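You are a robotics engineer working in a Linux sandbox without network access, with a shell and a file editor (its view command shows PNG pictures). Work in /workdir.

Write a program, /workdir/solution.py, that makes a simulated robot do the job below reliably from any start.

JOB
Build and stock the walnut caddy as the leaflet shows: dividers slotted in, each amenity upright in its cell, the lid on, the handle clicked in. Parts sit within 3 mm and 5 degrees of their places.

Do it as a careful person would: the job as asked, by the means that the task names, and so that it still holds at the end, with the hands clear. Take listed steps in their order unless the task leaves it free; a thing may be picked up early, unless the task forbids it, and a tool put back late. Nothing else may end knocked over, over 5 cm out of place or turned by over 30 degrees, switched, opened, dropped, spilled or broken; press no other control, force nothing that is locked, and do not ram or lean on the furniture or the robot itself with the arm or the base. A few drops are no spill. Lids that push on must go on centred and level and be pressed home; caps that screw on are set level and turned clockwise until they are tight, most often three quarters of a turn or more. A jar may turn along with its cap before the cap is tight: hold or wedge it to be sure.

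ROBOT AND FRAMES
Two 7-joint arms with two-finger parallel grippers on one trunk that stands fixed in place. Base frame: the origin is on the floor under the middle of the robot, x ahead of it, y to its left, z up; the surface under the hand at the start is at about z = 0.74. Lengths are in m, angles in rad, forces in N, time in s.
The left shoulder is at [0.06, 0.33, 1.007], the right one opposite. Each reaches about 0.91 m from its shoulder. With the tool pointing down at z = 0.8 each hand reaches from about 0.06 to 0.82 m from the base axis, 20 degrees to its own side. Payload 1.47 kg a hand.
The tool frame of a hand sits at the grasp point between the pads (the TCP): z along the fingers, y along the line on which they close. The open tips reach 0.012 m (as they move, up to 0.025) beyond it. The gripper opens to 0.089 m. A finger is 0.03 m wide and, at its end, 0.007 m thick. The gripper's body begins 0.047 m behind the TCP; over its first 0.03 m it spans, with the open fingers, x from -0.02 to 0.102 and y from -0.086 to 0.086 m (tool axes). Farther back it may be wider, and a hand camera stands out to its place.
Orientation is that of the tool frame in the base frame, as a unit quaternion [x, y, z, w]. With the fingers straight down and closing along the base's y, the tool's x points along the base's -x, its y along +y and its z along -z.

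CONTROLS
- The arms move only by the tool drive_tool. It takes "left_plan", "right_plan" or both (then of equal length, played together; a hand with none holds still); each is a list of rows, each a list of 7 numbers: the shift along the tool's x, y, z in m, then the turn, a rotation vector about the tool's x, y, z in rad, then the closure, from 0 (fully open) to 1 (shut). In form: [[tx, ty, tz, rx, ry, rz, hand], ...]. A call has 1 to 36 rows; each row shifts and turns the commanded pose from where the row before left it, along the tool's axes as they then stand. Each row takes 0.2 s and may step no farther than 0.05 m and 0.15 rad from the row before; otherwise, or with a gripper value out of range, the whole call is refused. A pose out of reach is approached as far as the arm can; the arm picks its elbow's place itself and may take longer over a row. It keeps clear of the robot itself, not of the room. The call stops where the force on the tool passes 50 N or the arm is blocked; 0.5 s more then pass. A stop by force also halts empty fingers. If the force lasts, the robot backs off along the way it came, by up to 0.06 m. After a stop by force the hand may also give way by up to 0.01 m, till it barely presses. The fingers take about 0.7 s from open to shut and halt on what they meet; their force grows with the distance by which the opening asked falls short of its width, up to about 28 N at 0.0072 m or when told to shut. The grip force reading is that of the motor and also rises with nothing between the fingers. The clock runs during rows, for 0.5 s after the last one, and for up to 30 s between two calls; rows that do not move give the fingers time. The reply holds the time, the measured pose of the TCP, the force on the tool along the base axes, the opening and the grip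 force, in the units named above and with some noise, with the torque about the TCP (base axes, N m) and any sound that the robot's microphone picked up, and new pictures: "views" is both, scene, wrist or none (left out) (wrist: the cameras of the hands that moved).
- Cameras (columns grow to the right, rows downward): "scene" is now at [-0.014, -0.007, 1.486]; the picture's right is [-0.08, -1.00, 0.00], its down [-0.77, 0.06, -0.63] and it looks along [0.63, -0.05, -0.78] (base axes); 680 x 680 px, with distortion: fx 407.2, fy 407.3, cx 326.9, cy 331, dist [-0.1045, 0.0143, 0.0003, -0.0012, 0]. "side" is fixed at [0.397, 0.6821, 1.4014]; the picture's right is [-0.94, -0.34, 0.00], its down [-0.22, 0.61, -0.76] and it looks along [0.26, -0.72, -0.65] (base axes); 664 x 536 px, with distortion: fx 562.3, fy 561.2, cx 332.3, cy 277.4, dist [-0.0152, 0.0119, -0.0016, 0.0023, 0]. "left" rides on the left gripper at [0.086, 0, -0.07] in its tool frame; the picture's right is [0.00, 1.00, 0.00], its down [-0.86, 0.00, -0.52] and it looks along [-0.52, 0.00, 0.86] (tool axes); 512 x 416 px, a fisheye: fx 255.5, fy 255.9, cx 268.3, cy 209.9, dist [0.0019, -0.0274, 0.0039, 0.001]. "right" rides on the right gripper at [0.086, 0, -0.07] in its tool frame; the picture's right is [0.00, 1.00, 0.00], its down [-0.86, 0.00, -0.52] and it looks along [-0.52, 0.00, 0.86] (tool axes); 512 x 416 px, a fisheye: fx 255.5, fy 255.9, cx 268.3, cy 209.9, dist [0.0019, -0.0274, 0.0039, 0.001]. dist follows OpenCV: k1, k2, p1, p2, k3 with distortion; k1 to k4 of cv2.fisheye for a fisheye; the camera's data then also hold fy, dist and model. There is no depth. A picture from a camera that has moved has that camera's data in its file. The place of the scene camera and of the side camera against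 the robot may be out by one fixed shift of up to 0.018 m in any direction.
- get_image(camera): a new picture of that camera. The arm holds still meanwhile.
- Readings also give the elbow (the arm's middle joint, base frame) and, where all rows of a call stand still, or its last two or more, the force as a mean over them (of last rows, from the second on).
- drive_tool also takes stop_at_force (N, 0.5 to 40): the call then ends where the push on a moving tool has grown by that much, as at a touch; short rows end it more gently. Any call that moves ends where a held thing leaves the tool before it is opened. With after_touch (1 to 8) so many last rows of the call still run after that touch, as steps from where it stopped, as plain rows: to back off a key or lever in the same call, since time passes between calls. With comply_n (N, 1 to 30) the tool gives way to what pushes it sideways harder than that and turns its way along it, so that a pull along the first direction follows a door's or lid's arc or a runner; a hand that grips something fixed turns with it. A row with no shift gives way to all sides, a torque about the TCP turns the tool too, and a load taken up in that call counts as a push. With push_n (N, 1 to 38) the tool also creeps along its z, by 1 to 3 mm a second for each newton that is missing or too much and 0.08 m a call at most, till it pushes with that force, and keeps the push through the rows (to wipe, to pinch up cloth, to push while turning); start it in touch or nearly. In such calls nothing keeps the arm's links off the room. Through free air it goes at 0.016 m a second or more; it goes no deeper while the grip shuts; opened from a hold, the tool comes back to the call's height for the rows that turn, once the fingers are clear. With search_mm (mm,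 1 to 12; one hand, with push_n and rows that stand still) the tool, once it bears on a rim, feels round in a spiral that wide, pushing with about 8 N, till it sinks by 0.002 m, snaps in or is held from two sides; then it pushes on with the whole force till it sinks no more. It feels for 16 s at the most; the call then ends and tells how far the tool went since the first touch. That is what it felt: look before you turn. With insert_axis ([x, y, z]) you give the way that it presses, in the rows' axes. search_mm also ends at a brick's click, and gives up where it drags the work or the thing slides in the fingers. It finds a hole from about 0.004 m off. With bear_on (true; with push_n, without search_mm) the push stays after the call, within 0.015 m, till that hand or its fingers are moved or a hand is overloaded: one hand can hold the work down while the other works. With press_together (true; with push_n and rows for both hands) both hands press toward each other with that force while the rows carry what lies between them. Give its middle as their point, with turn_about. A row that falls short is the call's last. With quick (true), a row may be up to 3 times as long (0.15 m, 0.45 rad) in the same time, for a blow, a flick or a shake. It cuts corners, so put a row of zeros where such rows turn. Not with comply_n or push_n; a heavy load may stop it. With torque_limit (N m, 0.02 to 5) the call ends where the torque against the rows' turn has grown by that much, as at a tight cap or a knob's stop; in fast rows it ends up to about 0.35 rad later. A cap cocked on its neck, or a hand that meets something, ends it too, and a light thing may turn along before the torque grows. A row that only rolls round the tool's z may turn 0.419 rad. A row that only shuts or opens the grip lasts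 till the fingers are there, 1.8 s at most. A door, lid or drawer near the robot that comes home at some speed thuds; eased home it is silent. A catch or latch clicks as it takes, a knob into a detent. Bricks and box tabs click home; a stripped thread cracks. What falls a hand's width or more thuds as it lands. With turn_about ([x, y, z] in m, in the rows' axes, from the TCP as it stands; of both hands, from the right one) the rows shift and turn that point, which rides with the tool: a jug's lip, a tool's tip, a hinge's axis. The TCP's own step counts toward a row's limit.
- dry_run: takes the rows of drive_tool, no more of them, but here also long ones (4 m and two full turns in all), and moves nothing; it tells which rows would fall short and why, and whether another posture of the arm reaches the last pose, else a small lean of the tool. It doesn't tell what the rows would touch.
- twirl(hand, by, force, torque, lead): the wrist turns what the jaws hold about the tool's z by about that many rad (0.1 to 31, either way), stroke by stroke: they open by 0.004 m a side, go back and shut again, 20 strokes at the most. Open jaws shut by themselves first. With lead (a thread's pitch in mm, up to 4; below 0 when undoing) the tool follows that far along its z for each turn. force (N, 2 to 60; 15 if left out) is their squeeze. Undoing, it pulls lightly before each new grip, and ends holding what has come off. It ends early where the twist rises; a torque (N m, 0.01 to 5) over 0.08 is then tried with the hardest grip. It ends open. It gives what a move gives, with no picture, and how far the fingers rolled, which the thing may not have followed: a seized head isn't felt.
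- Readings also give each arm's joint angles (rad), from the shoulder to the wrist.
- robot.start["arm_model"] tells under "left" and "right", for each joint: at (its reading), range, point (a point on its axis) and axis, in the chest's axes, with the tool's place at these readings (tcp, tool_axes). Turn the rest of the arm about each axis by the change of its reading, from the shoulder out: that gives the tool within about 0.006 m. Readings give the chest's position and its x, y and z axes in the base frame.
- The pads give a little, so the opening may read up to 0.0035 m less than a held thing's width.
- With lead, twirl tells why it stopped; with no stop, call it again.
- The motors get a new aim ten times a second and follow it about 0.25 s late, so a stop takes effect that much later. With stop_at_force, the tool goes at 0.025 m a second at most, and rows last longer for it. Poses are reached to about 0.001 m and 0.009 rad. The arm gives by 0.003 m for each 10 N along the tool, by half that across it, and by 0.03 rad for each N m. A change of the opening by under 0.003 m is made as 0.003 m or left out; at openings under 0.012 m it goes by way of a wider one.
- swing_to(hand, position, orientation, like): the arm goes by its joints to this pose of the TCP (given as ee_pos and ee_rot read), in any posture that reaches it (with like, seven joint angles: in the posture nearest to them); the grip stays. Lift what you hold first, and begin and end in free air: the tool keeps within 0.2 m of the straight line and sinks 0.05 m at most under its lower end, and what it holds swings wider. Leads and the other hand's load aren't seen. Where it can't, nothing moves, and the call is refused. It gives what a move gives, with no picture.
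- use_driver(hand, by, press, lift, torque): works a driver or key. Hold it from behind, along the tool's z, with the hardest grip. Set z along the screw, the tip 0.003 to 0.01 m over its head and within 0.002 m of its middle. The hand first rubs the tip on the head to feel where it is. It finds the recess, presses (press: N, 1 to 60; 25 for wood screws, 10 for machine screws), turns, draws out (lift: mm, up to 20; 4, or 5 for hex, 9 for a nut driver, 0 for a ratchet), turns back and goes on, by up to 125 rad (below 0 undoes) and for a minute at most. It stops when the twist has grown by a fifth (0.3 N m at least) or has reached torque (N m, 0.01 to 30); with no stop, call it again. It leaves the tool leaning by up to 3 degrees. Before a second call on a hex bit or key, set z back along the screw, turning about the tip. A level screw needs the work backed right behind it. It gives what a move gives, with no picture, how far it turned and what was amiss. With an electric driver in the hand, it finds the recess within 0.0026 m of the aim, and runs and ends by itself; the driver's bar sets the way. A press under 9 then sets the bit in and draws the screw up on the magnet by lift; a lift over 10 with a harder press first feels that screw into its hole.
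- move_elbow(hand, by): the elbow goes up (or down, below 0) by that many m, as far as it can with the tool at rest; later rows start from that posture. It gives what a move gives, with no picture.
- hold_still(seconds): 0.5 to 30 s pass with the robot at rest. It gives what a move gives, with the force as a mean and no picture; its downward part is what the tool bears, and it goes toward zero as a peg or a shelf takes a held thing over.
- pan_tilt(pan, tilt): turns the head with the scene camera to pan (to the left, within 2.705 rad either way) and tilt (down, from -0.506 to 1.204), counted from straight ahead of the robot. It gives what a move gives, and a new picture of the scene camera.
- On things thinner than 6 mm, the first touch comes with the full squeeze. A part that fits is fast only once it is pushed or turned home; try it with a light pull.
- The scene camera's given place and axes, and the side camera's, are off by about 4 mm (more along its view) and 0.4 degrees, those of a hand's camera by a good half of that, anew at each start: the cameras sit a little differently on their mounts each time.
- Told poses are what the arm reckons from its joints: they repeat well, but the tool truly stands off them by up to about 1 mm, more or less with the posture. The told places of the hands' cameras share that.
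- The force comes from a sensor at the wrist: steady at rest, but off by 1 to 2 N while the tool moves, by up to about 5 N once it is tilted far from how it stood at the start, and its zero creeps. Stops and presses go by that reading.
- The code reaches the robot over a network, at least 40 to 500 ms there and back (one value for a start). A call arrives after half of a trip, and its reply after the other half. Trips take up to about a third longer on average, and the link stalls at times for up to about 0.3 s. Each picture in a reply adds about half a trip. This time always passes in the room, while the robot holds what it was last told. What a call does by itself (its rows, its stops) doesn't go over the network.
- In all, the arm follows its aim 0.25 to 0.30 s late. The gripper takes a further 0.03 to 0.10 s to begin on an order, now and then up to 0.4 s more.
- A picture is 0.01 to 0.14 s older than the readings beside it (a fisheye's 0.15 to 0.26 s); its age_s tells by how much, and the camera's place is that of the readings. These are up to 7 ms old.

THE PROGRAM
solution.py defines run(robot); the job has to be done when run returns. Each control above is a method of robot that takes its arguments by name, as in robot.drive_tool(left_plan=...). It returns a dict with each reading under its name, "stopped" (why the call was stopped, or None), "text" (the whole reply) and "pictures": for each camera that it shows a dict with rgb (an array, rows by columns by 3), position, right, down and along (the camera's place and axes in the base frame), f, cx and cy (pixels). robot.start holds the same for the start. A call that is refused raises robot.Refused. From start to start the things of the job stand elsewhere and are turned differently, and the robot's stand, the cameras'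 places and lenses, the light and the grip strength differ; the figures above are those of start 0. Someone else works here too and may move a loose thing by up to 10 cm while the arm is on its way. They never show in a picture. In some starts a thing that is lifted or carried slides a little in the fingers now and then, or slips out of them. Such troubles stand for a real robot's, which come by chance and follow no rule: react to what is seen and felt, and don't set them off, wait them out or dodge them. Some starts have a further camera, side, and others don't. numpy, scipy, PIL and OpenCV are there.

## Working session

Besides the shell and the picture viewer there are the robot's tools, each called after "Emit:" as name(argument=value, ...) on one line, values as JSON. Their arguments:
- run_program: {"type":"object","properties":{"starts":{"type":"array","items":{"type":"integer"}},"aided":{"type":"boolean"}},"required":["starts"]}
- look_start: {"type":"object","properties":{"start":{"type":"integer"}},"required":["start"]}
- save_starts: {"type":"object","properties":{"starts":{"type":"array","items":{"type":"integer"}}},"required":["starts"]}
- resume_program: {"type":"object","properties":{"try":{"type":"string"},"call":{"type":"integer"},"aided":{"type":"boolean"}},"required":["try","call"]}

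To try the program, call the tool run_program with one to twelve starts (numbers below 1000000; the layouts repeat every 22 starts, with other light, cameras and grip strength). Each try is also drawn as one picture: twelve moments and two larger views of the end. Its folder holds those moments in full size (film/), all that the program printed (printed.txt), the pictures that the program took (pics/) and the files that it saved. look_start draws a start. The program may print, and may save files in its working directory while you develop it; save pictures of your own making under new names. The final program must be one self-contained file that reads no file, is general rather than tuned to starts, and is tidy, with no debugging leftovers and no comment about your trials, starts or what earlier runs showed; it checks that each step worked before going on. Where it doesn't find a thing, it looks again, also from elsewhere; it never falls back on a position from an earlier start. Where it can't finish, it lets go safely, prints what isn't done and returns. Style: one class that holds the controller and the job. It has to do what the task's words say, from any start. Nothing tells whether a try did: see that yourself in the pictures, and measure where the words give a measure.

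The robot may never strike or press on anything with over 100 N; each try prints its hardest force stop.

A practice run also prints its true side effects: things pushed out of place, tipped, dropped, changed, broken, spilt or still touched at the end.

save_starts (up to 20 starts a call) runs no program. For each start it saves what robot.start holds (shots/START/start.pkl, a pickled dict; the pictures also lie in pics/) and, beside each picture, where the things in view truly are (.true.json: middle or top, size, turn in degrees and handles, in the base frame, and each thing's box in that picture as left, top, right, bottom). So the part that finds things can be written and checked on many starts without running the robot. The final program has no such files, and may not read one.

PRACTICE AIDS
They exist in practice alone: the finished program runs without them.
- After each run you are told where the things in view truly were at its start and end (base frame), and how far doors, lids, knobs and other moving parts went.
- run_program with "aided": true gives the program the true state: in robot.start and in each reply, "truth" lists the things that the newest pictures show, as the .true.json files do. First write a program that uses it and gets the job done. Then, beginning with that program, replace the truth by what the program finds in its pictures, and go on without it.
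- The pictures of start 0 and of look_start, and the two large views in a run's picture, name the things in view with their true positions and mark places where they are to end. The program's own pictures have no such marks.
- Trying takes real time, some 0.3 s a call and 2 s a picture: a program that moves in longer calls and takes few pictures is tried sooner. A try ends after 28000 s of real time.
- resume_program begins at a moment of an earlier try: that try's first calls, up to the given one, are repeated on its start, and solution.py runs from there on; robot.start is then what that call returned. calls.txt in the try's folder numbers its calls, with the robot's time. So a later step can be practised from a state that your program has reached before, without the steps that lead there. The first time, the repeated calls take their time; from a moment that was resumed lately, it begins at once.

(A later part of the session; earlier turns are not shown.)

```bash
cd /workdir && cat src/20_shapes.py src/30_vision.py
```

```text
# ---------------------------------------------------------------- solids (made in mm, kept in m)

def box(centre, half, colour=None):
    return Record(frame=pose(np.array(centre) * MM), half=np.array(half) * MM,
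                  round=False, colour=colour)


def rod(start, end, radius, colour=None):
    start, end = np.array(start) * MM, np.array(end) * MM
    axis = unit(end - start)
    side = unit(np.cross(Y if abs(axis[1]) < 0.9 else X, axis))
    frame = pose((start + end) / 2, np.column_stack([side, np.cross(axis, side), axis]))
    half = np.array([radius * MM, radius * MM, np.linalg.norm(end - start) / 2])
    return Record(frame=frame, half=half, round=True, colour=colour)


def drum(radius, low, high, colour=None):
    return rod((0, 0, low), (0, 0, high), radius, colour)


def placed(solids, frame):
    return [Record(**{**vars(solid), "frame": frame @ solid.frame}) for solid in solids]


def line(start, end, step=3.0):
    """Points along a straight edge, each followed by the edge's direction."""
    start, end = np.array(start, float), np.array(end, float)
    count = max(3, int(np.linalg.norm(end - start) / step))
    points = start + (np.arange(count)[:, None] + 0.5) / count * (end - start)
    return np.hstack([points * MM, np.tile(unit(end - start), (count, 1))])


def ring(radius, height, centre=(0, 0)):
    angle = np.linspace(0, 2 * np.pi, int(2.5 * radius) + 8, endpoint=False)
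    out = np.column_stack([np.cos(angle), np.sin(angle), 0 * angle])
    return np.hstack([(out * radius + [*centre, height]) * MM, np.cross(Z, out)])


def rectangle(a, b, height, step=3.0):
    corners = [(a, b, height), (-a, b, height), (-a, -b, height), (a, -b, height)]
    return np.vstack([line(corners[k - 1], corners[k], step) for k in range(4)])


def block_edges(a, b, height):
    uprights = [line((x, y, 0), (x, y, height)) for x in (-a, a) for y in (-b, b)]
    return [rectangle(a, b, 0), rectangle(a, b, height), *uprights]


def surface(solid, step):
    """Points spread over a solid's surface."""
    counts = np.ceil(2 * solid.half / step).astype(int) + 1
    cube = lattice(*(np.linspace(-1, 1, n) for n in counts))
    cube = cube[np.abs(cube).max(1) > 0.999]
    if solid.round:
        cube[:, :2] = unit(cube[:, :2]) * np.abs(cube[:, :2]).max(1, keepdims=True)
    return apply(solid.frame, cube * solid.half)


def make_shape(kind, solids, edges, width):
    cloud = np.vstack([surface(solid, 5 * MM) for solid in solids])
    low, high = cloud.min(0), cloud.max(0)
    return Record(kind=kind, solids=solids, edges=np.vstack(edges), cloud=cloud, width=width * MM,
                  height=high[2], half=(high - low) / 2, middle=(high + low) / 2)


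def bottle_shape():
    solids = [drum(17, 0, 11, "own"), drum(17, 11, 47, "label"), drum(17, 47, 63, "own"),
              drum(14, 63, 70, "own"), drum(10.7, 70, 92, "own")]
    return make_shape("bottle", solids, [ring(16, 0), ring(17, 11), ring(17, 47), ring(10.3, 92)], 34)


def carton_shape():
    return make_shape("carton", [box((0, 0, 33), (18, 18, 33), "own")], block_edges(18, 18, 66), 36)


def pot_shape():
    solids = [drum(17.7, 0, 34, "own"), drum(19, 34, 46, "own")]
    return make_shape("pot", solids, [ring(17.2, 0), ring(18.7, 46)], 38)


def jar_shape():
    return make_shape("jar", [drum(19, 0, 44, "own")], [ring(18.7, 0), ring(18.8, 44), ring(16, 44)], 38)


def lid_shape():
    solids = [drum(15, 0, 5, "own"), drum(18.5, 5, 12, "own"), drum(6.8, 12, 27, "own")]
    return make_shape("lid", solids, [ring(18.3, 5), ring(18.3, 12), ring(6.6, 27)], 37)


def divider_shape(length):
    solids = [box((0, 0, 15), (length / 2, 2, 15), "own")]
    return make_shape("divider", solids, block_edges(length / 2, 2, 30), 4)


def handle_shape():
    solids = [rod((-50, 0, 128), (50, 0, 128), 9, "walnut")]
    for side in (-1, 1):
        bends = [(side * (98.5 + 20 * np.cos(a)), 0, 108 + 20 * np.sin(a))
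                 for a in np.linspace(0, np.pi / 2, 4)]
        points = [(side * 118.5, 0, 0), *bends, (side * 50, 0, 128)]
        solids += [rod(a, b, 3.5, "own") for a, b in zip(points, points[1:])]
    ends = [line((x, -3, 137), (x, 3, 137)) for x in (-50, 50)]
    return make_shape("handle", solids, ends, 18)


def tray_shape():
    solids = [box((0, 0, 5), (85, 111, 5), "own")]
    edges = [rectangle(85, 111, 40), rectangle(76, 102, 40)]
    for side in (-1, 1):
        solids += [box((side * 80.5, 0, 25), (4.5, 111, 15), "own"),
                   box((0, side * 106.5, 25), (76, 4.5, 15), "own"),
                   rod((0, side * 118.5, 4), (0, side * 118.5, 40), 7.5, "brass")]
    return make_shape("tray", solids, edges, 170)


def fingertip(gap):
    """How far the fingertips reach beyond the TCP at this opening."""
    return np.sqrt(0.055 ** 2 - (gap / 2 - 0.009) ** 2) - 0.030


@lru_cache(maxsize=None)
def gripper(gap_mm):
    """The gripper's solids in the tool frame, and points on them with the room each one needs."""
    tip, inner = fingertip(gap_mm * MM) / MM, gap_mm / 2
    parts = [(box((0, 0, -53), (25, 52, 8)), 4), (box((0, 0, -106), (37, 52, 45)), 6),
             (box((68, 0, -77), (38, 18, 15)), 6), (box((-42, 0, -94), (13, 15, 19)), 6),
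             (drum(46, -290, -150), 10)]
    for side in (-1, 1):
        for top, bottom, thick, room in ((10, 0, 7, 0), (40, 10, 12.5, 0), (50, 40, 24, 2),
                                         (60, 50, 36, 3), (80, 60, 47, 4)):
            centre = (0, side * (inner + thick / 2), tip - (top + bottom) / 2)
            parts.append((box(centre, (15, thick / 2, (top - bottom) / 2)), room))
    clouds = [surface(solid, (4 + 1.5 * room) * MM) for solid, room in parts]
    rooms = [np.full(len(cloud), room * MM) for cloud, (_, room) in zip(clouds, parts)]
    return Record(solids=[solid for solid, _ in parts], cloud=np.vstack(clouds),
                  room=np.concatenate(rooms))


def distance(points, solid):
    local = np.abs((points - solid.frame[:3, 3]) @ solid.frame[:3, :3])
    if solid.round:
        local[:, 0], local[:, 1] = np.hypot(local[:, 0], local[:, 1]), 0
    over = local - solid.half
    return np.linalg.norm(np.maximum(over, 0), axis=1) + np.minimum(over.max(1), 0)


def clearance(points, solids, room=0.0, enough=0.03):
    """Least distance from points to solids; more than enough is not told apart."""
    room = np.broadcast_to(room, len(points))
    low, high = points.min(0), points.max(0)
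    least = enough
    for solid in solids:
        reach = np.abs(solid.frame[:3, :3]) @ solid.half + max(least, 0) + 0.01
        centre = solid.frame[:3, 3]
        if (centre + reach > low).all() and (centre - reach < high).all():
            near = np.flatnonzero(points[:, 2] < centre[2] + reach[2])
            near = near[(np.abs(points[near] - centre) < reach).all(1)]
            if len(near):
                least = min(least, (distance(points[near], solid) - room[near]).min())
    return least


def cast(eye, rays, solids, grow=0.0):
    """Distance along each ray to the first solid that it meets, and that solid's index."""
    depth, which = np.full(len(rays), np.inf), np.full(len(rays), -1)
    for index, solid in enumerate(solids):
        half, offset = solid.half + grow, solid.frame[:3, 3] - eye
        spare = offset @ offset - half @ half
        near = np.flatnonzero(rays @ offset > (np.sqrt(spare) if spare > 0 else -9))
        if not len(near):
            continue
        origin, way = -offset @ solid.frame[:3, :3], rays[near] @ solid.frame[:3, :3] + 1e-9
        middle, span = -origin / way, half / np.abs(way)
        if solid.round:
            flat = way[:, 0] ** 2 + way[:, 1] ** 2
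            closest = -(way[:, :2] @ origin[:2]) / flat
            chord = closest ** 2 - (origin[:2] @ origin[:2] - half[0] ** 2) / flat
            middle[:, :2] = closest[:, None]
            span[:, :2] = (np.sign(chord) * np.sqrt(np.abs(chord)))[:, None]
        enter, leave = (middle - span).max(1), (middle + span).min(1)
        hit = (enter < leave) & (enter > 0) & (enter < depth[near])
        depth[near[hit]], which[near[hit]] = enter[hit], index
    return depth, which


def workbench():
    """Table, mat, walls and leaflet, about the place where the tray stands at first."""
    leaflet = box((307, -28, 120), (4, 212, 153))
    leaflet.frame = turned(leaflet.frame, Y * 27 * DEG, leaflet.frame[:3, 3])
    return [box((12, 0, -62), (400, 900, 50)), box((52, -22, -6), (162, 339, 6)), leaflet,
            box((350, -28, 0), (85, 208, 40)), box((462, 0, 400), (50, 900, 600)), box((0, -800, 400), (900, 50, 600))]


def holder(shape):
    """What a divider or the handle stands in at first."""
    if shape.kind == "handle":
        return [rod((x, 0, -8), (x, 0, 27), 11) for x in (-118.5, 118.5)]
    reach = shape.half[0] / MM - 22
    return [box((x, y, 4.5), (6, 4, 4.5)) for x in (-reach, reach) for y in (-6.5, 6.5)]


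# ---------------------------------------------------------------- pictures

COARSE = 3
TONE_GRID = (np.sinh(np.linspace(-3, 3, 71)) / 9, np.sinh(np.linspace(-3.4, 2.6, 71)) / 9,
             np.linspace(-2.2, 0.8, 21))


@lru_cache(maxsize=None)
def pixel_rays(lens, height, width):
    """Rays of every third pixel in the camera's axes, and which of them the lens shows."""
    fx, fy, cx, cy, *bend = lens
    pixels = lattice(np.arange(1.0, height + 1, COARSE), np.arange(1.0, width + 1, COARSE))
    flat = (pixels[:, ::-1] - [cx, cy]) / [fx, fy]
    angles = np.linspace(0, 1.4, 200)
    radius = np.linalg.norm(flat, axis=1)
    angle = np.interp(radius, angles * np.polyval([*bend[::-1], 1], angles ** 2), angles)
    rays = np.column_stack([unit(flat) * np.sin(angle)[:, None], np.cos(angle)])
    shown = (radius < 1.03) & (pixels > 4).all(1) & (pixels < [height - 5, width - 5]).all(1)
    return rays, shown, (-(-height // COARSE), -(-width // COARSE))


def make_view(hand, picture, tool_pose, gap):
    axes = np.column_stack([picture["right"], picture["down"], picture["along"]])
    told = pose(picture["position"], Rotation.from_matrix(axes).as_matrix())
    lens = (picture["f"], picture["fy"], picture["cx"], picture["cy"], *picture["dist"])
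    image = cv2.GaussianBlur(np.asarray(picture["rgb"], np.float32), (0, 0), 0.6)
    return Record(hand=hand, image=image, lens=lens, told=told, frame=told, tool=tool_pose, gap=gap)


def project(view, points):
    fx, fy, cx, cy, *bend = view.lens
    local = (points - view.frame[:3, 3]) @ view.frame[:3, :3]
    radius = np.hypot(local[..., 0], local[..., 1]) + 1e-9
    angle = np.arctan2(radius, local[..., 2]).clip(max=1.6)
    scale = angle * np.polyval([*bend[::-1], 1], angle ** 2) / radius
    return local[..., :2] * scale[..., None] * [fx, fy] + [cx, cy]


def lookup(image, pixels, scale=1):
    cells = (pixels + 0.5) / scale
    return image[cells[..., 1].clip(0, image.shape[0] - 1).astype(int),
                 cells[..., 0].clip(0, image.shape[1] - 1).astype(int)]


def sample(image, pixels):
    pixels = pixels.astype(np.float32)
    return cv2.remap(image, pixels[..., 0], pixels[..., 1], cv2.INTER_LINEAR,
                     borderMode=cv2.BORDER_REPLICATE)


def screen(view, solids):
    """Notes in the view how far its rays run before the gripper or these solids block them."""
    rays, shown, shape = pixel_rays(view.lens, *view.image.shape[:2])
    eye, rays = view.frame[:3, 3], rays @ view.frame[:3, :3].T
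    parts = gripper(round(view.gap / MM)).solids
    own = cast(eye, rays, placed(parts[:1] + parts[5:], view.tool), 1.2 * MM)[0]
    depth = np.where(shown, np.minimum(own, cast(eye, rays, solids)[0] + 4 * MM), 0)
    view.depth = ndimage.minimum_filter(depth.reshape(shape), 3)


def unblocked(view, points, pixels):
    return np.linalg.norm(points - view.frame[:3, 3], axis=-1) < lookup(view.depth, pixels, COARSE)


def tones(image):
    """Red and blue against green, and brightness, all as logarithms."""
    logs = np.log(image + 4)
    return np.stack([logs[..., 0] - logs[..., 1], logs[..., 2] - logs[..., 1], logs.mean(-1)], -1)


def table_tone(views, height):
    """The table's colour in this camera: the commonest tint where the table should show."""
    points = lattice(np.arange(0.22, 0.8, 0.01), spread(0.6, 0.01), [height])
    found = []
    for view in views:
        screen(view, [])
        pixels = project(view, points)
        found.append(lookup(cv2.blur(view.image, (5, 5)), pixels)[unblocked(view, points, pixels)])
    found = np.vstack(found)
    tints = tones(found)[:, :2]
    alike = np.linalg.norm(tints[::len(tints) // 200 + 1, None] - tints, axis=2) < 0.025
    return np.median(found[alike[alike.sum(1).argmax()]], axis=0)


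def balanced(view, table):
    image = cv2.GaussianBlur(view.image, (0, 0), 0.7) * np.float32(120 / table)
    return tones(image) - np.float32([0, 0, np.log(124)])


@lru_cache(maxsize=None)
def palette():
    """For each colour, how likely every cell of a grid of tones is to be that colour."""
    cells = lattice(*TONE_GRID)
    density = {}
    for name, (*middle, a, b, c, ab, ac, bc) in COLOURS.items():
        scatter = np.array([[1, ab, ac], [ab, 1, bc], [ac, bc, 1]]) * np.outer([a, b, c], [a, b, c])
        scatter += np.diag([1.0, 1.0, 100.0])
        offset = 100 * cells - middle
        square = (offset @ np.linalg.inv(scatter) * offset).sum(1)
        density[name] = (1 + square / 5) ** -4 / np.sqrt(np.linalg.det(scatter))
    rivals = 0.3 * sum(density.values()) + 0.7 * density["table"] + 1e-7
    return {name: np.float32(value / (0.7 * value + rivals)) for name, value in density.items()}


def classify(view, table):
    tone = balanced(view, table)
    view.cells = np.ravel_multi_index(
        [np.searchsorted((axis[1:] + axis[:-1]) / 2, tone[..., k]) for k, axis in enumerate(TONE_GRID)],
        [len(axis) for axis in TONE_GRID])


# ---------------------------------------------------------------- finding shapes by colour

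def silhouette(shape, frame, eye, count):
    """Points on the side of a shape that faces an eye and points just beside it, with their solids."""
    local = apply(invert(frame), eye)
    ahead = unit(shape.middle - local)
    across = unit(np.cross(ahead, X if abs(ahead[0]) < 0.8 else Y))
    basis = np.array([across, np.cross(ahead, across)])
    rays = shape.cloud - local
    span = np.linalg.norm(shape.middle - local)
    flat = rays @ basis.T * (span / np.maximum(rays @ ahead, 0.3 * span))[:, None]
    low, high = flat.min(0) - 8 * MM, flat.max(0) + 8 * MM
    step = max(1.5 * MM, (high - low).max() / 90)
    grid = [np.arange(a, b, step) for a, b in zip(low, high)]
    rays = unit(lattice(*grid) @ basis + span * ahead)
    depth, which = cast(local, rays, shape.solids)
    empty = (which < 0).reshape(len(grid[0]), -1)
    apart, nearest = ndimage.distance_transform_edt(empty, return_indices=True)
    nearest, apart = np.ravel_multi_index(nearest, empty.shape).ravel(), apart.ravel() * step
    points = apply(frame, local + rays * depth[nearest, None].clip(max=9))
    groups = []
    for group in (apart == 0, (apart > 1.4 * MM) & (apart < 4.6 * MM + step)):
        group = np.random.default_rng(0).permutation(np.flatnonzero(group))[:count]
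        groups.append((points[group], which[nearest[group]]))
    return groups


def agreement(views, thing, frame, offsets, count=120):
    """How well the colours in the views agree with a thing at this pose plus each offset."""
    colours = np.array([thing.colour if s.colour == "own" else s.colour for s in thing.shape.solids])
    total, weight = np.zeros(len(offsets)), np.full(len(offsets), 0.25)
    centres = apply(frame, thing.shape.middle) + offsets
    for view in views:
        if (lookup(view.depth, project(view, centres), COARSE) == 0).all():
            continue
        means, shares = [], []
        for points, which in silhouette(thing.shape, frame, view.frame[:3, 3], count):
            points = points + offsets[:, None]
            pixels = project(view, points)
            seen, cells = unblocked(view, points, pixels), lookup(view.cells, pixels)
            value = sum(palette()[c][cells] * (colours[which] == c) for c in set(colours))
            means.append((value * seen).sum(1) / (seen.sum(1) + 2))
            shares.append(seen.sum(1) / max(1, len(which)))
        total += shares[0] * (means[0] - 0.8 * means[1])
        weight += shares[0]
    return total / weight


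def likely_spots(views, thing, height, count, taken=()):
    """Where a level slice has the thing's colour in all views, the taken solids aside: (x, y, yaw)."""
    step, half = 3 * MM, thing.shape.half
    xs, ys = np.arange(0.18, 0.94, step), spread(0.68, step)
    points = lattice(xs, ys, [height])
    colours = {thing.colour if s.colour == "own" else s.colour for s in thing.shape.solids}
    chart = sum(palette()[c] * (1 if c == thing.colour else 0.6) for c in colours)
    total, weight = 0, 0.5
    for view in views:
        pixels = project(view, points)
        seen = unblocked(view, points, pixels)
        eye = view.frame[:3, 3]
        seen[seen] = cast(eye, unit(points[seen] - eye), taken, 2 * MM)[1] < 0
        total, weight = total + seen * chart[lookup(view.cells, pixels)], weight + seen
    layer = np.float32(total / weight).reshape(len(xs), len(ys))
    yaws = [0.0] if half.max() < 0.05 else spread(np.pi / 2, 3 * DEG)[1:]
    axis = spread(np.hypot(half[0], half[1]) + 0.015, step)
    scores = []
    for yaw in yaws:
        over = np.abs(lattice(axis, axis) @ turn(Z * yaw)[:2, :2]) - half[:2]
        over = over.max(1) if len(yaws) > 1 else np.linalg.norm(over + half[:2], axis=1) - half[0]
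        inside, beside = over < 0, (over > 4 * MM) & (over < 0.014)
        kernel = inside / inside.sum() - 0.8 * beside / beside.sum()
        scores.append(cv2.filter2D(layer, -1, np.float32(kernel).reshape(len(axis), -1)))
    best = np.max(scores, 0)
    rows, columns = np.nonzero((best == ndimage.maximum_filter(best, 11)) & (best > 0.05))
    order = np.argsort(-best[rows, columns])[:count]
    return [(xs[i], ys[j], yaws[np.argmax([s[i, j] for s in scores])])
            for i, j in zip(rows[order], columns[order])]


# ---------------------------------------------------------------- fitting shapes to edges

def outline(shape, frame, eye):
    """The edges and side lines of a shape that an eye sees: points and directions."""
    local = apply(invert(frame), eye)
    edges = [shape.edges]
    for solid in shape.solids:
        if solid.round and solid.half[2] > 3.6 * MM:
            radius, half = solid.half[0] / MM, solid.half[2] / MM - 1
            seen = apply(invert(solid.frame), local) / MM
            opening = np.arccos(min(1.0, radius / np.hypot(seen[0], seen[1])))
            for angle in heading(seen) + np.array([-opening, opening]):
                x, y = radius * np.cos(angle), radius * np.sin(angle)
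                side = line((x, y, -half), (x, y, half))
                edges.append(np.hstack([apply(solid.frame, side[:, :3]), side[:, 3:] @ solid.frame[:3, :3].T]))
    edges = np.vstack(edges)
    rays = edges[:, :3] - local
    edges = edges[cast(local, unit(rays), shape.solids, -1.1 * MM)[0] > np.linalg.norm(rays, axis=1)]
    return apply(frame, edges[:, :3]), edges[:, 3:] @ frame[:3, :3].T


def edge_offsets(view, pixels, normals, reach):
    """Offset along each normal to the likeliest edge within reach, and whether there is one."""
    steps = np.arange(-reach - 1.5, reach + 1.6, 0.5)
    tangents = normals[:, ::-1] * [1, -1]
    track = pixels[:, None] + steps[:, None] * normals[:, None]
    profile = sum(sample(view.image, track + k * tangents[:, None]) for k in (-1.2, 0, 1.2)) / 3
    slope = np.linalg.norm(profile[:, 2:] - profile[:, :-2], axis=2)
    peak = (slope[:, 1:-1] >= slope[:, :-2]) & (slope[:, 1:-1] > slope[:, 2:]) & (slope[:, 1:-1] > 3)
    merit = peak * np.sqrt(slope[:, 1:-1]) * np.exp(-0.5 * (steps[2:-2] / reach) ** 2)
    best, rows = merit.argmax(1), np.arange(len(pixels))
    before, at, after = (slope[rows, best + k] for k in range(3))
    offsets = steps[best + 2] + 0.25 * (before - after) / np.minimum(before - 2 * at + after, -1e-6)
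    return offsets, merit.max(1) > 0


def edge_evidence(view, shape, frame, reach):
    """Outline points, how their pixels move across the edge with them, and how far they should."""
    points, directions = outline(shape, frame, view.frame[:3, 3])
    pixels = project(view, points)
    keep = unblocked(view, points, pixels)
    points, directions, pixels = points[keep], directions[keep], pixels[keep]
    if not len(points):
        return points, points, np.zeros(0), np.zeros(0, bool)
    rates = (project(view, points[:, None] + 1e-5 * np.eye(3)) - pixels[:, None]) / 1e-5
    normals = unit(np.einsum("ni,nij->nj", directions, rates))[:, ::-1] * [1, -1]
    return (points, np.einsum("nij,nj->ni", rates, normals), *edge_offsets(view, pixels, normals, reach))


def fit_edges(views, shape, frame, slack, axes=np.eye(3), reaches=(4, 3, 2, 1.5), mount=None):
    """Moves a shape onto the edges in the views.

    slack holds how far it may shift along and turn about the axes. With mount, the camera's error
    on its hand is fitted too. Gives the pose, the share of the outline that lies on edges, and
    that error.
    """
    mount_slack = [4 * MM] * 3 + [0.008] * 3 if mount is not None else [1e-7] * 6
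    wobble = [0.3 * MM if len(views) > 1 else 1e-7] * (3 * len(views))
    prior = np.diag(np.array([*slack, *mount_slack, *wobble]) ** -2.0)
    state, start, centre = np.zeros(len(prior)), frame, apply(frame, shape.middle)
    if mount is not None:
        state[6:12] = mount
    for reach in reaches:
        rows, wanted, count = [], [], 0
        for k, view in enumerate(views):
            own = slice(12 + 3 * k, 15 + 3 * k)
            points, rates, offsets, found = edge_evidence(view, shape, shifted(frame, state[own]), reach)
            row = np.zeros((len(points), len(state)))
            row[:, :3], row[:, 3:6] = rates @ axes, np.cross(points - centre, rates) @ axes
            row[:, 6:9] = -rates @ view.frame[:3, :3]
            row[:, 9:12] = -np.cross(points - view.frame[:3, 3], rates) @ view.frame[:3, :3]
            row[:, own] = rates
            rows.append(row[found])
            wanted.append(offsets[found])
            count += len(points)
        rows, wanted, step = np.vstack(rows), np.concatenate(wanted), 0 * state
        for _ in range(8):
            weights = 1 / (1 + ((rows @ step - wanted) / max(0.35, 0.2 * reach)) ** 2)
            step = np.linalg.solve(rows.T @ (rows * weights[:, None]) + prior,
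                                   rows.T @ (weights * wanted) - prior @ state)
        state = state + step
        frame = shifted(turned(start, axes @ state[3:6], centre), axes @ state[:3])
        if mount is not None:
            for view in views:
                view.frame = view.told @ pose(state[6:9], turn(state[9:12]))
    support = (np.abs(rows @ step - wanted) < 0.8).sum() / (count + 20)
    return frame, support, state[6:12]
```

```bash
cd /workdir && cat src/50_class.py src/55_look.py; cat build.sh devwrap.py m1.py dev.py; head -c 1500 src/05_colours.py
```

```text
class CaddyBuilder:
    """The controller of both arms and the job."""

    def __init__(self, robot):
        self.robot = robot
        self.reading = dict(robot.start)
        axes = Rotation.from_matrix(np.array(robot.start["chest axes"]).T).as_matrix()
        chest = pose(robot.start["chest position"], axes)
        self.arms = {hand: make_arm(robot.start["arm_model"][hand], chest) for hand in HANDS}
        self.aim = {hand: self.tool_pose(hand) for hand in HANDS}
        self.asked_gap = dict.fromkeys(HANDS, OPEN)
        self.mount = {hand: np.zeros(6) for hand in HANDS}
        self.table_colour = {}
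        self.parked = set()
        self.station = None
        self.fixtures = [box((570, 0, TABLE_HEIGHT / MM - 50), (400, 900, 50))]

        self.tray = self.make_thing("tray", tray_shape(), "walnut")
        long, short = divider_shape(209), divider_shape(157)
        self.dividers = [self.make_thing("long divider", long, "wood") for _ in range(2)]
        self.dividers += [self.make_thing("short divider", short, "wood") for _ in range(3)]
        shapes = [bottle_shape()] * 4 + [carton_shape()] * 4 + [pot_shape()] * 3 + [jar_shape()]
        self.amenities = []
        for (row, column), shape in zip(product(range(3), range(4)), shapes):
            name, colour = ROWS[row][column]
            cell = pose(((1 - row) * PITCH, (1.5 - column) * PITCH, FLOOR))
            self.amenities.append(self.make_thing(name, shape, colour, cell))
        self.jar = self.amenities[-1]
        self.lid = self.make_thing("lid", lid_shape(), "wood")
        self.handle = self.make_thing("handle", handle_shape(), "brass")
        self.things = [self.tray, *self.dividers, self.handle, *self.amenities, self.lid]

    @staticmethod
    def make_thing(name, shape, colour, place=None):
        """pose: where it was last seen; place: where it belongs, in the tray's frame."""
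        return Record(name=name, shape=shape, colour=colour, place=place, pose=None,
                      hand=None, grip=None, done=False)

    def solids(self, without=None):
        """Everything known that stands in the room, but for one thing and what the hands hold."""
        found = list(self.fixtures)
        for thing in self.things:
            if thing is not without and thing.pose is not None and thing.hand is None:
                found += placed(thing.shape.solids, thing.pose)
        return found

    # ------------------------------------------------------------ moving

    def tool_pose(self, hand):
        rotation = Rotation.from_quat(self.reading[hand + "_ee_rot"]).as_matrix()
        return pose(self.reading[hand + "_ee_pos"], rotation)

    def joints(self, hand):
        return np.array([self.reading[hand + "_joint angles"]])

    def gap(self, hand):
        return self.reading[hand + "_finger_gap"]

    def force(self, hand):
        return np.array(self.reading[hand + "_ft_force"])

    def load(self, hand):
        return next((thing for thing in self.things if thing.hand == hand), None)

    def play(self, hand, rows, **options):
        """Runs rows of a shift and a turn each. Tells whether they ran to their end."""
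        closure = float(np.clip(1 - self.asked_gap[hand] / OPEN, 0, 1))
        rows = [[*map(float, row), closure] for row in rows]
        self.parked.discard(hand)
        for first in range(0, len(rows), 36):
            reply = self.robot.drive_tool(**{hand + "_plan": rows[first:first + 36]}, **options)
            self.reading.update(reply)
            if reply["stopped"] or "out of reach" in reply["text"]:
                self.aim[hand] = self.tool_pose(hand)
                return False
        return True

    def drive(self, hand, path, step=0.04, angle=0.13, **options):
        """Takes the tool along straight ways through these poses and lets it come to rest."""
        poses = [self.aim[hand], *along([self.aim[hand], *path], step, angle)]
        moves = [invert(a) @ b for a, b in zip(poses, poses[1:])]
        rows = [[*move[:3, 3], *Rotation.from_matrix(move[:3, :3]).as_rotvec()] for move in moves]
        self.aim[hand] = path[-1]
        if not self.play(hand, rows + [[0] * 6] * 2, **options):
            return False
        reached, aim = self.tool_pose(hand), self.aim[hand]
        self.aim[hand] = shifted(turned(aim, 0.3 * turn_between(aim, reached), aim[:3, 3]),
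                                 0.3 * (reached[:3, 3] - aim[:3, 3]))
        return True

    def set_gap(self, hand, gap):
        if abs(gap - self.asked_gap[hand]) > 0.5 * MM:
            self.asked_gap[hand] = gap
            self.play(hand, [[0] * 6] * 3)

    def swing(self, hand, goal, posture):
        try:
            self.reading.update(self.robot.swing_to(
                hand=hand, position=goal[:3, 3].tolist(), like=posture.tolist(),
                orientation=Rotation.from_matrix(goal[:3, :3]).as_quat().tolist()))
        except self.robot.Refused:
            return False
        self.aim[hand] = self.tool_pose(hand)
        self.parked.discard(hand)
        return np.linalg.norm(self.aim[hand][:3, 3] - goal[:3, 3]) < 0.02

    # ------------------------------------------------------------ planning ways

    @staticmethod
    def room(poses, gap, solids, load=None):
        """Least clearance of the gripper, and of points that ride with it, over some poses."""
        parts = gripper(round(gap / MM))
        cloud, room = parts.cloud, parts.room
        if load is not None:
            cloud, room = np.vstack([cloud, load]), np.concatenate([room, np.zeros(len(load))])
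        return clearance(np.vstack([apply(p, cloud) for p in poses]), solids, np.tile(room, len(poses)))

    def route(self, start, goal, gap, solids, load=None):
        """The lowest way from one tool pose to another that passes clear of everything."""
        for height in np.arange(min(start[2, 3], goal[2, 3]), PERCH_HEIGHT + 0.05, 0.012):
            ends = [at_height(end, max(height, end[2, 3])) for end in (start, goal)]
            if all(self.room([end], gap, solids, load) > 0.012 for end in ends) and \
                    self.room(along(ends, 0.02, 0.15), gap, solids, load) > 0.012:
                return [start, *ends, goal]
        return None

    def entry(self, hand, path, gap):
        """A way from a perch to the start of a path, and postures there that can follow both."""
        arm = self.arms[hand]
        if max(overreach(arm, p) for p in path) > 0:
            return None
        top = perch(arm, path[0])
        joints = postures(arm, top)
        if not len(joints) or ease(arm, joints, [top, *path]).max() < 0:
            return None
        way = self.route(top, path[0], gap, self.solids())
        if way is None:
            return None
        spare = ease(arm, joints, way + path[1:])
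        order = np.argsort(0.04 * np.abs(joints - self.joints(hand)).sum(1) - spare)
        return Record(way=way, postures=joints[order[spare[order] > 0]]) if spare.max() > 0 else None

    def rise(self, hand):
        """Takes the hand up to a perch."""
        for _ in range(3):
            here = self.aim[hand]
            top = perch(self.arms[hand], here)
            if here[2, 3] > PERCH_HEIGHT - 0.035 and here[0, 3] < 0.63:
                return
            way = self.route(here, top, self.gap(hand), self.solids()) or [at_height(here, PERCH_HEIGHT), top]
            self.drive(hand, way)

    def swing_is_clear(self, hand, posture):
        arm, joints = self.arms[hand], np.linspace(self.joints(hand)[0], posture, 25)
        links = link_room(arm, joints)
        return (links.min() >= min(0, links[0] - 0.05)
                and self.room(forward(arm, joints)[0], self.gap(hand), self.solids()) > 0.025)

    def enter(self, hand, path, gap):
        """Brings the empty hand to the start of a path, in a posture that can follow all of it."""
        arm = self.arms[hand]
        self.park(HANDS[hand == "left"])
        way = self.route(self.aim[hand], path[0], max(gap, self.gap(hand)), self.solids())
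        if way is None or ease(arm, self.joints(hand), way + path[1:])[0] < 0.15:
            entry = self.entry(hand, path, gap)
            if entry is None:
                return False
            self.rise(hand)
            way = entry.way
            if not any(self.swing_is_clear(hand, p) and self.swing(hand, way[0], p) for p in entry.postures):
                return False
        self.asked_gap[hand] = gap
        return self.drive(hand, way[1:])

    def park(self, hand):
        if hand not in self.parked:
            arm = self.arms[hand]
            goal = overhead(arm, 0.40, 0.42 * side_of(arm))
            self.rise(hand)
            joints = postures(arm, goal)
            merit = ease(arm, joints, [goal, goal]) - 0.04 * np.abs(joints - self.joints(hand)).sum(1)
            for posture in joints[np.argsort(-merit)]:
                if self.swing_is_clear(hand, posture) and self.swing(hand, goal, posture):
                    break
            self.parked.add(hand)

    # ------------------------------------------------------------ looking

    def look(self, hand):
        reply = self.robot.get_image(camera=hand)
        self.reading.update(reply)
        view = make_view(hand, reply["pictures"][hand], self.tool_pose(hand), self.gap(hand))
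        view.frame = view.told @ pose(self.mount[hand][:3], turn(self.mount[hand][3:]))
        if hand in self.table_colour:
            classify(view, self.table_colour[hand])
        return view

    def look_from(self, hand, poses):
        """Pictures from those of the poses that the hand can get to."""
        views = []
        for goal in poses:
            if self.room([goal], OPEN, self.solids()) > 0.015 and self.enter(hand, [goal], OPEN):
                views.append(self.look(hand))
        return views

    def survey(self, hand):
        """Pictures of this hand's half of the table from high up."""
        arm = self.arms[hand]
        spots = ((0.40, 0.42), (0.66, 0.36), (0.62, 0.12), (0.38, 0.08))
        views = self.look_from(hand, [overhead(arm, x, y * side_of(arm)) for x, y in spots])
        if hand not in self.table_colour:
            self.table_colour[hand] = table_tone(views, TABLE_HEIGHT)
            for view in views:
                classify(view, self.table_colour[hand])
        return views

    def screen_for(self, thing, views):
        solids = self.solids(without=thing)
        for view in views:
            screen(view, solids)

    def find_tray(self, views):
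        self.screen_for(self.tray, views)
        for x, y, yaw in likely_spots(views, self.tray, TABLE_HEIGHT + 0.035, 2):
            frame = pose((x, y, TABLE_HEIGHT + MAT), turn(Z * yaw))
            frame, score = self.climb(views, self.tray, frame, 4 * MM, 2 * DEG)
            if score > 0.3:
                self.tray.pose = frame
                return
        raise RuntimeError("the tray is not to be seen")

    def calibrate(self, hand, views):
        """Looks at the tray from all round to learn how the camera sits on this hand."""
        arm, centre = self.arms[hand], self.tray.pose[:3, 3]
        side, poses = side_of(arm), []
        outward = azimuth(arm, centre)
        for yaw, lean, height in ((0.5, 0.45, 0.18), (0.5, 0, 0.17), (1.6, 0, 0.12), (2.2, -0.3, 0.19),
                                  (3.0, 0, 0.17), (3.7, 0, 0.12), (4.7, 0, 0.17)):
            goal = tool(centre + Z * height, outward + side * yaw, lean)
            goal = shifted(goal, -goal[:3, 2] * [0.1, 0.1, 0] - goal[:3, 0] * [0.02, 0.02, 0])
            while overreach(arm, goal) > -0.025:
                goal = shifted(goal, turn(Z * outward) @ X * -0.01)
            poses.append(goal)
        views = views + self.look_from(hand, poses)
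        self.screen_for(self.tray, views)
        slack = [0.01, 0.01, 2 * MM, 1e-5, 1e-5, 0.05]
        frame, support, self.mount[hand] = fit_edges(
            views, self.tray.shape, self.tray.pose, slack, reaches=(9, 7, 6, 5, 4, 3, 2, 1.5, 1.5),
            mount=self.mount[hand])
        if support < 0.6:
            raise RuntimeError(f"the {hand} camera does not agree with the tray's outline")
        self.tray.pose = frame
        return views

    @staticmethod
    def climb(views, thing, frame, step, angle):
        """Shifts and turns a resting thing to where the colours agree best."""
        for _ in range(3):
            offsets = lattice(spread(2 * step, step), spread(2 * step, step), [0])
            centre = apply(frame, thing.shape.middle)
            trials = [turned(frame, Z * a, centre) for a in ((0, -angle, angle) if angle else (0,))]
            scores = np.array([agreement(views, thing, trial, offsets, 200) for trial in trials])
            best = np.unravel_index(scores.argmax(), scores.shape)
            frame, step, angle = shifted(trials[best[0]], offsets[best[1]]), step / 2, angle / 2
        return frame, scores.max()

    def levels(self, x, y):
        """Heights of what a loose thing may rest on near here."""
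        base, spot = self.station[2, 3], np.array([[x, y, self.station[2, 3] - MAT / 2]])
        local = apply(invert(self.fixtures[1].frame), spot)[0]
        beyond = (np.abs(local) - self.fixtures[1].half)[:2].max()
        found = [base] * bool(beyond < 0.03) + [base - MAT] * bool(beyond > -0.03)
        if (np.abs(apply(invert(self.tray.pose), spot)[0]) < self.tray.shape.half)[:2].all():
            found = [base + FLOOR, base + RIM]
        return found

    @staticmethod
    def resting_poses(thing, yaw):
        """The ways in which a thing can rest on a level top, with its middle over the origin."""
        shape = thing.shape
        if shape.kind in ("divider", "handle"):
            rotations = [turn(Z * yaw)]
        elif shape.kind == "lid":
            rotations = [np.eye(3)]
        else:
            standing = np.arange(0, 90, 18) if shape.kind == "carton" else [0]
            lying = np.arange(0, 360 if shape.kind == "bottle" else 180, 22.5)
            rotations = [turn(Z * a * DEG) for a in standing]
            rotations += [turn(Z * a * DEG) @ turn(Y * np.pi / 2) for a in lying]
        lift = 8 * MM if shape.kind == "handle" else 0
        return [pose(-(r @ shape.middle) * [1, 1, 0] + Z * (lift - (shape.cloud @ r[2]).min()), r)
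                for r in rotations]

    def refine(self, views, thing, frame, step=2 * MM):
        """Fits a resting thing closely. Gives its pose and how well the pictures bear it out."""
        upright = frame[2, 2] > 0.95
        angle = 1.5 * DEG if thing.shape.half.max() > 0.05 else 8 * DEG
        if upright and thing.shape.kind in ("bottle", "pot", "jar", "lid"):
            angle = 0
        frame, _ = self.climb(views, thing, frame, step, angle)
        lean = 0.004 if upright else 0.03
        slack = [4 * MM, 4 * MM, 1 * MM, lean, lean, 0.1 if angle else 1e-5]
        frame, support, _ = fit_edges(views, thing.shape, frame, slack)
        return frame, agreement(views, thing, frame, np.zeros((1, 3)), 400)[0] + 0.6 * support

    def find(self, thing, views):
        """Searches the whole table in these views. Tells whether the thing was found."""
        self.screen_for(thing, views)
        height = self.station[2, 3] + {"handle": 0.136, "lid": 0.002}.get(thing.shape.kind, 0.016)
        reach = 0.01 if thing.shape.kind in ("divider", "handle") else 0.02
        trials, others = [], self.solids(without=thing)
        taken = [solid for other in self.things if other is not thing and other.pose is not None
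                 and other.colour == thing.colour for solid in placed(other.shape.solids, other.pose)]
        for x, y, yaw in likely_spots(views, thing, height, 4, taken):
            near = self.best_views(views, np.array([x, y, height]))
            offsets = lattice(x + spread(reach, reach / 3), y + spread(reach, reach / 3), self.levels(x, y))
            middle = offsets.mean(0)
            for frame in self.resting_poses(thing, yaw):
                scores = agreement(near, thing, shifted(frame, middle), offsets - middle, 60)
                trials.append((scores.max(), shifted(frame, offsets[scores.argmax()]), near))
        trials.sort(key=lambda trial: -trial[0])
        fits = [self.refine(near, thing, frame) for score, frame, near in trials[:5]
                if score > 0.7 * trials[0][0] > 0]
        fits = [fit for fit in fits if clearance(apply(fit[0], thing.shape.cloud), others) > -5 * MM
                and clearance(apply(fit[0], [thing.shape.middle]), others) > 2 * MM]
        frame, thing.score = max(fits, key=lambda fit: fit[1], default=(None, 0))
        if thing.score > 0.6:
            thing.pose = frame
        return thing.score > 0.6

    @staticmethod
    def best_views(views, point, count=4):
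        """The nearest views in which nothing hides a point."""
        points = point + lattice(*[spread(0.015, 0.015)] * 2, [0.01])
        merits = [unblocked(view, points, project(view, points)).mean() ** 2
                  / np.linalg.norm(point - view.frame[:3, 3]) for view in views]
        return [views[k] for k in np.argsort(merits)[::-1][:count]]

    def get_bearings(self):
        self.park("left")
        views = {hand: self.survey(hand) for hand in ("right", "left")}
        self.find_tray(views["left"] + views["right"])
        self.station = self.tray.pose
        self.fixtures = placed(workbench(), self.station)
        for hand in HANDS:
            views[hand] = self.calibrate(hand, views[hand])
        self.station = self.tray.pose
        self.fixtures = placed(workbench(), self.station)
        return views["left"] + views["right"]
#!/bin/sh
# build.sh main.py [try call]
cd /workdir
cat src/[0-8]*.py devwrap.py $1 > solution.py
if [ -n "$2" ]; then echo "RESUME=('$2',$3)" >> solution.py; fi
python -m py_compile solution.py && echo built


# ======================= development harness
import pickle, time, traceback, os
np.set_printoptions(precision=4, suppress=True, linewidth=220)
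def desc(T):
    if T is None: return 'None'
    z=T[:3,2]; return '[%.4f %.4f %.4f] tilt %.1f az %.0f yaw %.1f'%(*T[:3,3],np.degrees(np.arccos(np.clip(abs(z[2]),-1,1))),np.degrees(heading(z)),np.degrees(heading(T[:3,0])))+(' DOWN' if z[2]<-0.05 else '')
class Tap:
    def __init__(s,robot,n=0):
        s.r=robot; s.start=robot.start; s.Refused=robot.Refused; s.n=n; s.job=None; s.truth={}; s.verbose=False
    def __getattr__(s,k):
        f=getattr(s.r,k)
        def call(**kw):
            try: r=f(**kw)
            except s.Refused as e:
                print('  REFUSED',k,e); raise
            s.n+=1
            for t in (r.get('truth') or {}).get('things',[]) if isinstance(r.get('truth'),dict) else (r.get('truth') or []): s.truth[t['name']]=t
            extra=[l for l in r['text'].split('\n') if l and not l.startswith(('clock','left_','right_','chest','head','left joints','right joints','stops so far'))]
            h=kw.get('hand') or kw.get('camera') or ('left' if 'left_plan' in kw else 'right')
            if k!='get_image' and (s.verbose or r['stopped'] or extra):
                print('  #%d t%.0f %s %s'%(s.n,r['clock'],k[:5],h[0]),r[h+'_ee_pos'],'F',r[h+'_ft_force'],'gap',r[h+'_finger_gap'],r[h+'_finger_force'],r['stopped'] or '',' | '.join(extra)[:330],r[h+'_joint angles'] if r['stopped'] or 'reach' in r['text'] else '')
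            return r
        return call
class Dev(CaddyBuilder):
    def look(self,hand):
        v=CaddyBuilder.look(self,hand); v.n=self.robot.n
        self.metas[v.n]=dict(hand=hand,tool=v.tool,gap=v.gap,things=[(t.pose,t.hand,t.grip) for t in self.things],truth=self.reading.get('truth'))
        return v
    def state(self):
        return {k:v for k,v in vars(self).items() if k not in('robot','metas')}
    def mark(self,tag):
        print('== mark %s call %d t%.0f cpu %.0f'%(tag,self.robot.n,self.reading['clock'],time.process_time()))
        st=self.state(); st['reading']={k:v for k,v in self.reading.items() if k!='pictures'}
        pickle.dump(st,open('state_%03d.pkl'%self.robot.n,'wb'))
RESUME=None
def run(robot):
    job=Dev.__new__(Dev); job.metas={}
    if RESUME:
        vars(job).update(pickle.load(open('/workdir/runs/%s/state_%03d.pkl'%RESUME,'rb'))); job.robot=Tap(robot,RESUME[1]); job.reading.update(robot.start)
    else: job.__init__(Tap(robot))
    try: main(job)
    except Exception: traceback.print_exc(file=__import__('sys').stdout)
    job.mark('end')
    pickle.dump(dict(metas=job.metas,state=job.state()),open('metas.pkl','wb'))
def main(j):
    views=j.get_bearings()
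    print('tray',desc(j.tray.pose),j.mount,[v.n for v in views])
    j.mark('bearings')
    for t in j.things[1:]:
        t0=time.time(); ok=j.find(t,views); print(t.name,ok,round(t.score,2),desc(t.pose),round(time.time()-t0,1))
import glob,json,pickle,os,sys,time
for _f in sorted(glob.glob('/workdir/src/[0-4]*.py')): exec(open(_f).read())
np.set_printoptions(precision=4,suppress=True,linewidth=200)
MOUNT=pose([0.086,0,-0.07],Rotation.from_matrix(np.array([[0,1,0],[-0.8556,0,-0.5176],[-0.5176,0,0.8556]]).T).as_matrix())
def loadview(f,gap=0.0888,err=None):
    d=json.load(open(f+'.json')); d['rgb']=cv2.imread(f+'.png')[...,::-1].copy()
    v=make_view(f.split('_')[-1],d,None,gap); v.tool=v.told@invert(MOUNT); v.name=f; v.rgb=d['rgb']
    if err is not None: v.frame=v.told@pose(err[:3],turn(err[3:]))
    return v
def canvas(v,scale=2,gamma=0.7,mask=False):
    im=255*(np.clip(v.image,0,255)/255.)**gamma
    if mask and hasattr(v,'depth'):
        m=cv2.resize((v.depth<0.13).astype(np.uint8),None,fx=3,fy=3,interpolation=cv2.INTER_NEAREST)[:im.shape[0],:im.shape[1]]>0
        im[m]=im[m]*0.7+[60,0,0]
    return cv2.resize(im.astype(np.uint8),None,fx=scale,fy=scale,interpolation=cv2.INTER_CUBIC)
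def dots(im,v,P,scale=2,col=(255,255,0),r=8):
    for u in (project(v,P)+0.5)*scale-0.5:
        cv2.circle(im,(int(round(u[0]*16)),int(round(u[1]*16))),r,col,-1,cv2.LINE_AA,4)
    return im
def show(ims,out='/workdir/v/a.png',cols=2,rot=True):
    ims=[cv2.rotate(i,cv2.ROTATE_180) if rot else i for i in ims]
    while len(ims)%cols: ims.append(ims[0]*0)
    cv2.imwrite(out,np.vstack([np.hstack(ims[i:i+cols]) for i in range(0,len(ims),cols)])[...,::-1])
def desc(T):
    z=T[:3,2]; return '[%.4f %.4f %.4f] tilt %.1f az %.0f yaw %.1f'%(*T[:3,3],np.degrees(np.arccos(np.clip(z[2],-1,1))),np.degrees(heading(z)),np.degrees(heading(T[:3,0])))
SH=dict(bottle=bottle_shape(),carton=carton_shape(),pot=pot_shape(),jar=jar_shape(),lid=lid_shape(),long=divider_shape(209),short=divider_shape(157),handle=handle_shape(),tray=tray_shape())
NAMES={'mouth rinse':('bottle','blue'),'hair balm':('bottle','yellow'),'bath foam':('bottle','pink'),'hand cream':('bottle','white'),'sewing kit carton':('carton','red'),'shoe sponge carton':('carton','black'),'cotton buds carton':('carton','green'),'shaving foam carton':('carton','orange'),'face scrub pot':('pot','teal'),'body butter pot':('pot','purple'),'foot soak pot':('pot','grey'),'long divider':('long','wood'),'short divider':('short','wood')}
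def true_pose(t):
    sh=SH[NAMES[t['name']][0]]
    R=turn(Z*t['yaw']*DEG)@turn(X*t['tilt']*DEG)
    if sh.kind=='carton' and t['tilt']>45: R=turn(Z*t['yaw']*DEG)@turn(Y*t['tilt']*DEG)
    return pose(np.array(t['centre'])-R@sh.middle,R)
for _f in sorted(glob.glob('/workdir/src/[5-8]*.py')): _src=globals().get('_src','')+open(_f).read()
exec(_src)
def loadrun(run,state=None):
    M=pickle.load(open(f'/workdir/runs/{run}/metas.pkl','rb'))
    j=CaddyBuilder.__new__(CaddyBuilder); vars(j).update(M['state'] if state is None else pickle.load(open(f'/workdir/runs/{run}/state_{state:03d}.pkl','rb'))); j.metas=M['metas']; j.run=run
    pos={h:{f[:-5]:np.array(json.load(open(f))['position']) for f in sorted(glob.glob(f'/workdir/runs/{run}/pics/*_{h}.json')) if '/000_' not in f} for h in HANDS}
    def view(n):
        m=j.metas[n]; ks=[k for k in j.metas if j.metas[k]['hand']==m['hand']]; fs=list(pos[m['hand']]); f=fs[ks.index(n)-len(ks)] if len(fs)>=len(ks) else min(pos[m['hand']],key=lambda f:np.linalg.norm(pos[m['hand']][f]-(m['tool']@MOUNT)[:3,3])+1e-6*abs(list(pos[m['hand']]).index(f)-[k for k in j.metas if j.metas[k]['hand']==m['hand']].index(n)))
        v=loadview(f,m['gap'],j.mount[m['hand']]); v.tool=m['tool']; v.n=n; classify(v,j.table_colour[m['hand']]); return v
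    j.view=view
    return j
def overlay(j,v,scale=1,things=None):
    im=canvas(v,scale)
    for t in things or j.things:
        if t.pose is None: continue
        j.screen_for(t,[v]); p,_=outline(t.shape,t.pose,v.frame[:3,3]); dots(im,v,p[unblocked(v,p,project(v,p))][::(2 if scale==1 else 1)],scale,r=6)
    im=cv2.rotate(im,cv2.ROTATE_180); cv2.putText(im,str(v.n),(5,20),0,0.7,(0,255,255),2); return cv2.rotate(im,cv2.ROTATE_180)

# Tones relative to the table, in hundredths: means, spreads and correlations.
COLOURS = {
    "table": (0, 0, 1, 0.8, 0.7, 11.2, 0.3, 0.4, 0.6),
    "blue": (-46, 38, -53, 12.2, 6.2, 22.3, -0.9, 0.2, -0.1),
    "yellow": (28, -118, -45, 2.9, 24.0, 26.8, -0.9, -0.4, 0.4),
    "pink": (57, 15, -17, 6.1, 2.1, 22.1, 0.9, -0.1, 0.1),
    "white": (10, -7, 5, 1.7, 1.5, 25.2, -0.6, 0.1, 0.4),
    "red": (82, -3, -69, 22.0, 3.4, 33.0, -0.0, -0.2, -0.2),
    "black": (3, -4, -118, 6.4, 4.2, 32.7, -0.5, 0.5, -0.3),
    "green": (-40, -42, -71, 11.7, 10.1, 35.1, 0.8, 0.4, 0.0),
    "orange": (54, -68, -62, 8.6, 23.5, 30.3, -0.9, -0.0, -0.2),
    "teal": (-57, -3, -42, 24.2, 1.1, 38.7, 0.5, 0.5, 0.0),
    "purple": (32, 43, -21, 8.1, 10.1, 30.5, 0.9, 0.3, -0.1),
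    "grey": (4, -1, -25, 3.3, 1.0, 41.9, -0.3, 0.9, -0.3),
    "cream": (10, -13, -34, 3.2, 4.2, 24.4, -0.9, -0.2, 0.5),
    "wood": (25, -44, -65, 2.8, 6.7, 27.7, -0.8, -0.2, 0.5),
    "walnut": (30, -20, -67, 5.7, 7.2, 29.9, -0.9, -0.6, 0.6),
    "label": (18, -7, -116, 8.0, 6.1, 26.2, -0.6, -0.4, 0.2),
    "brass": (28, -69, -63, 7.2, 24.7, 31.6, -0.7, -0.4, 0.5),
}
```

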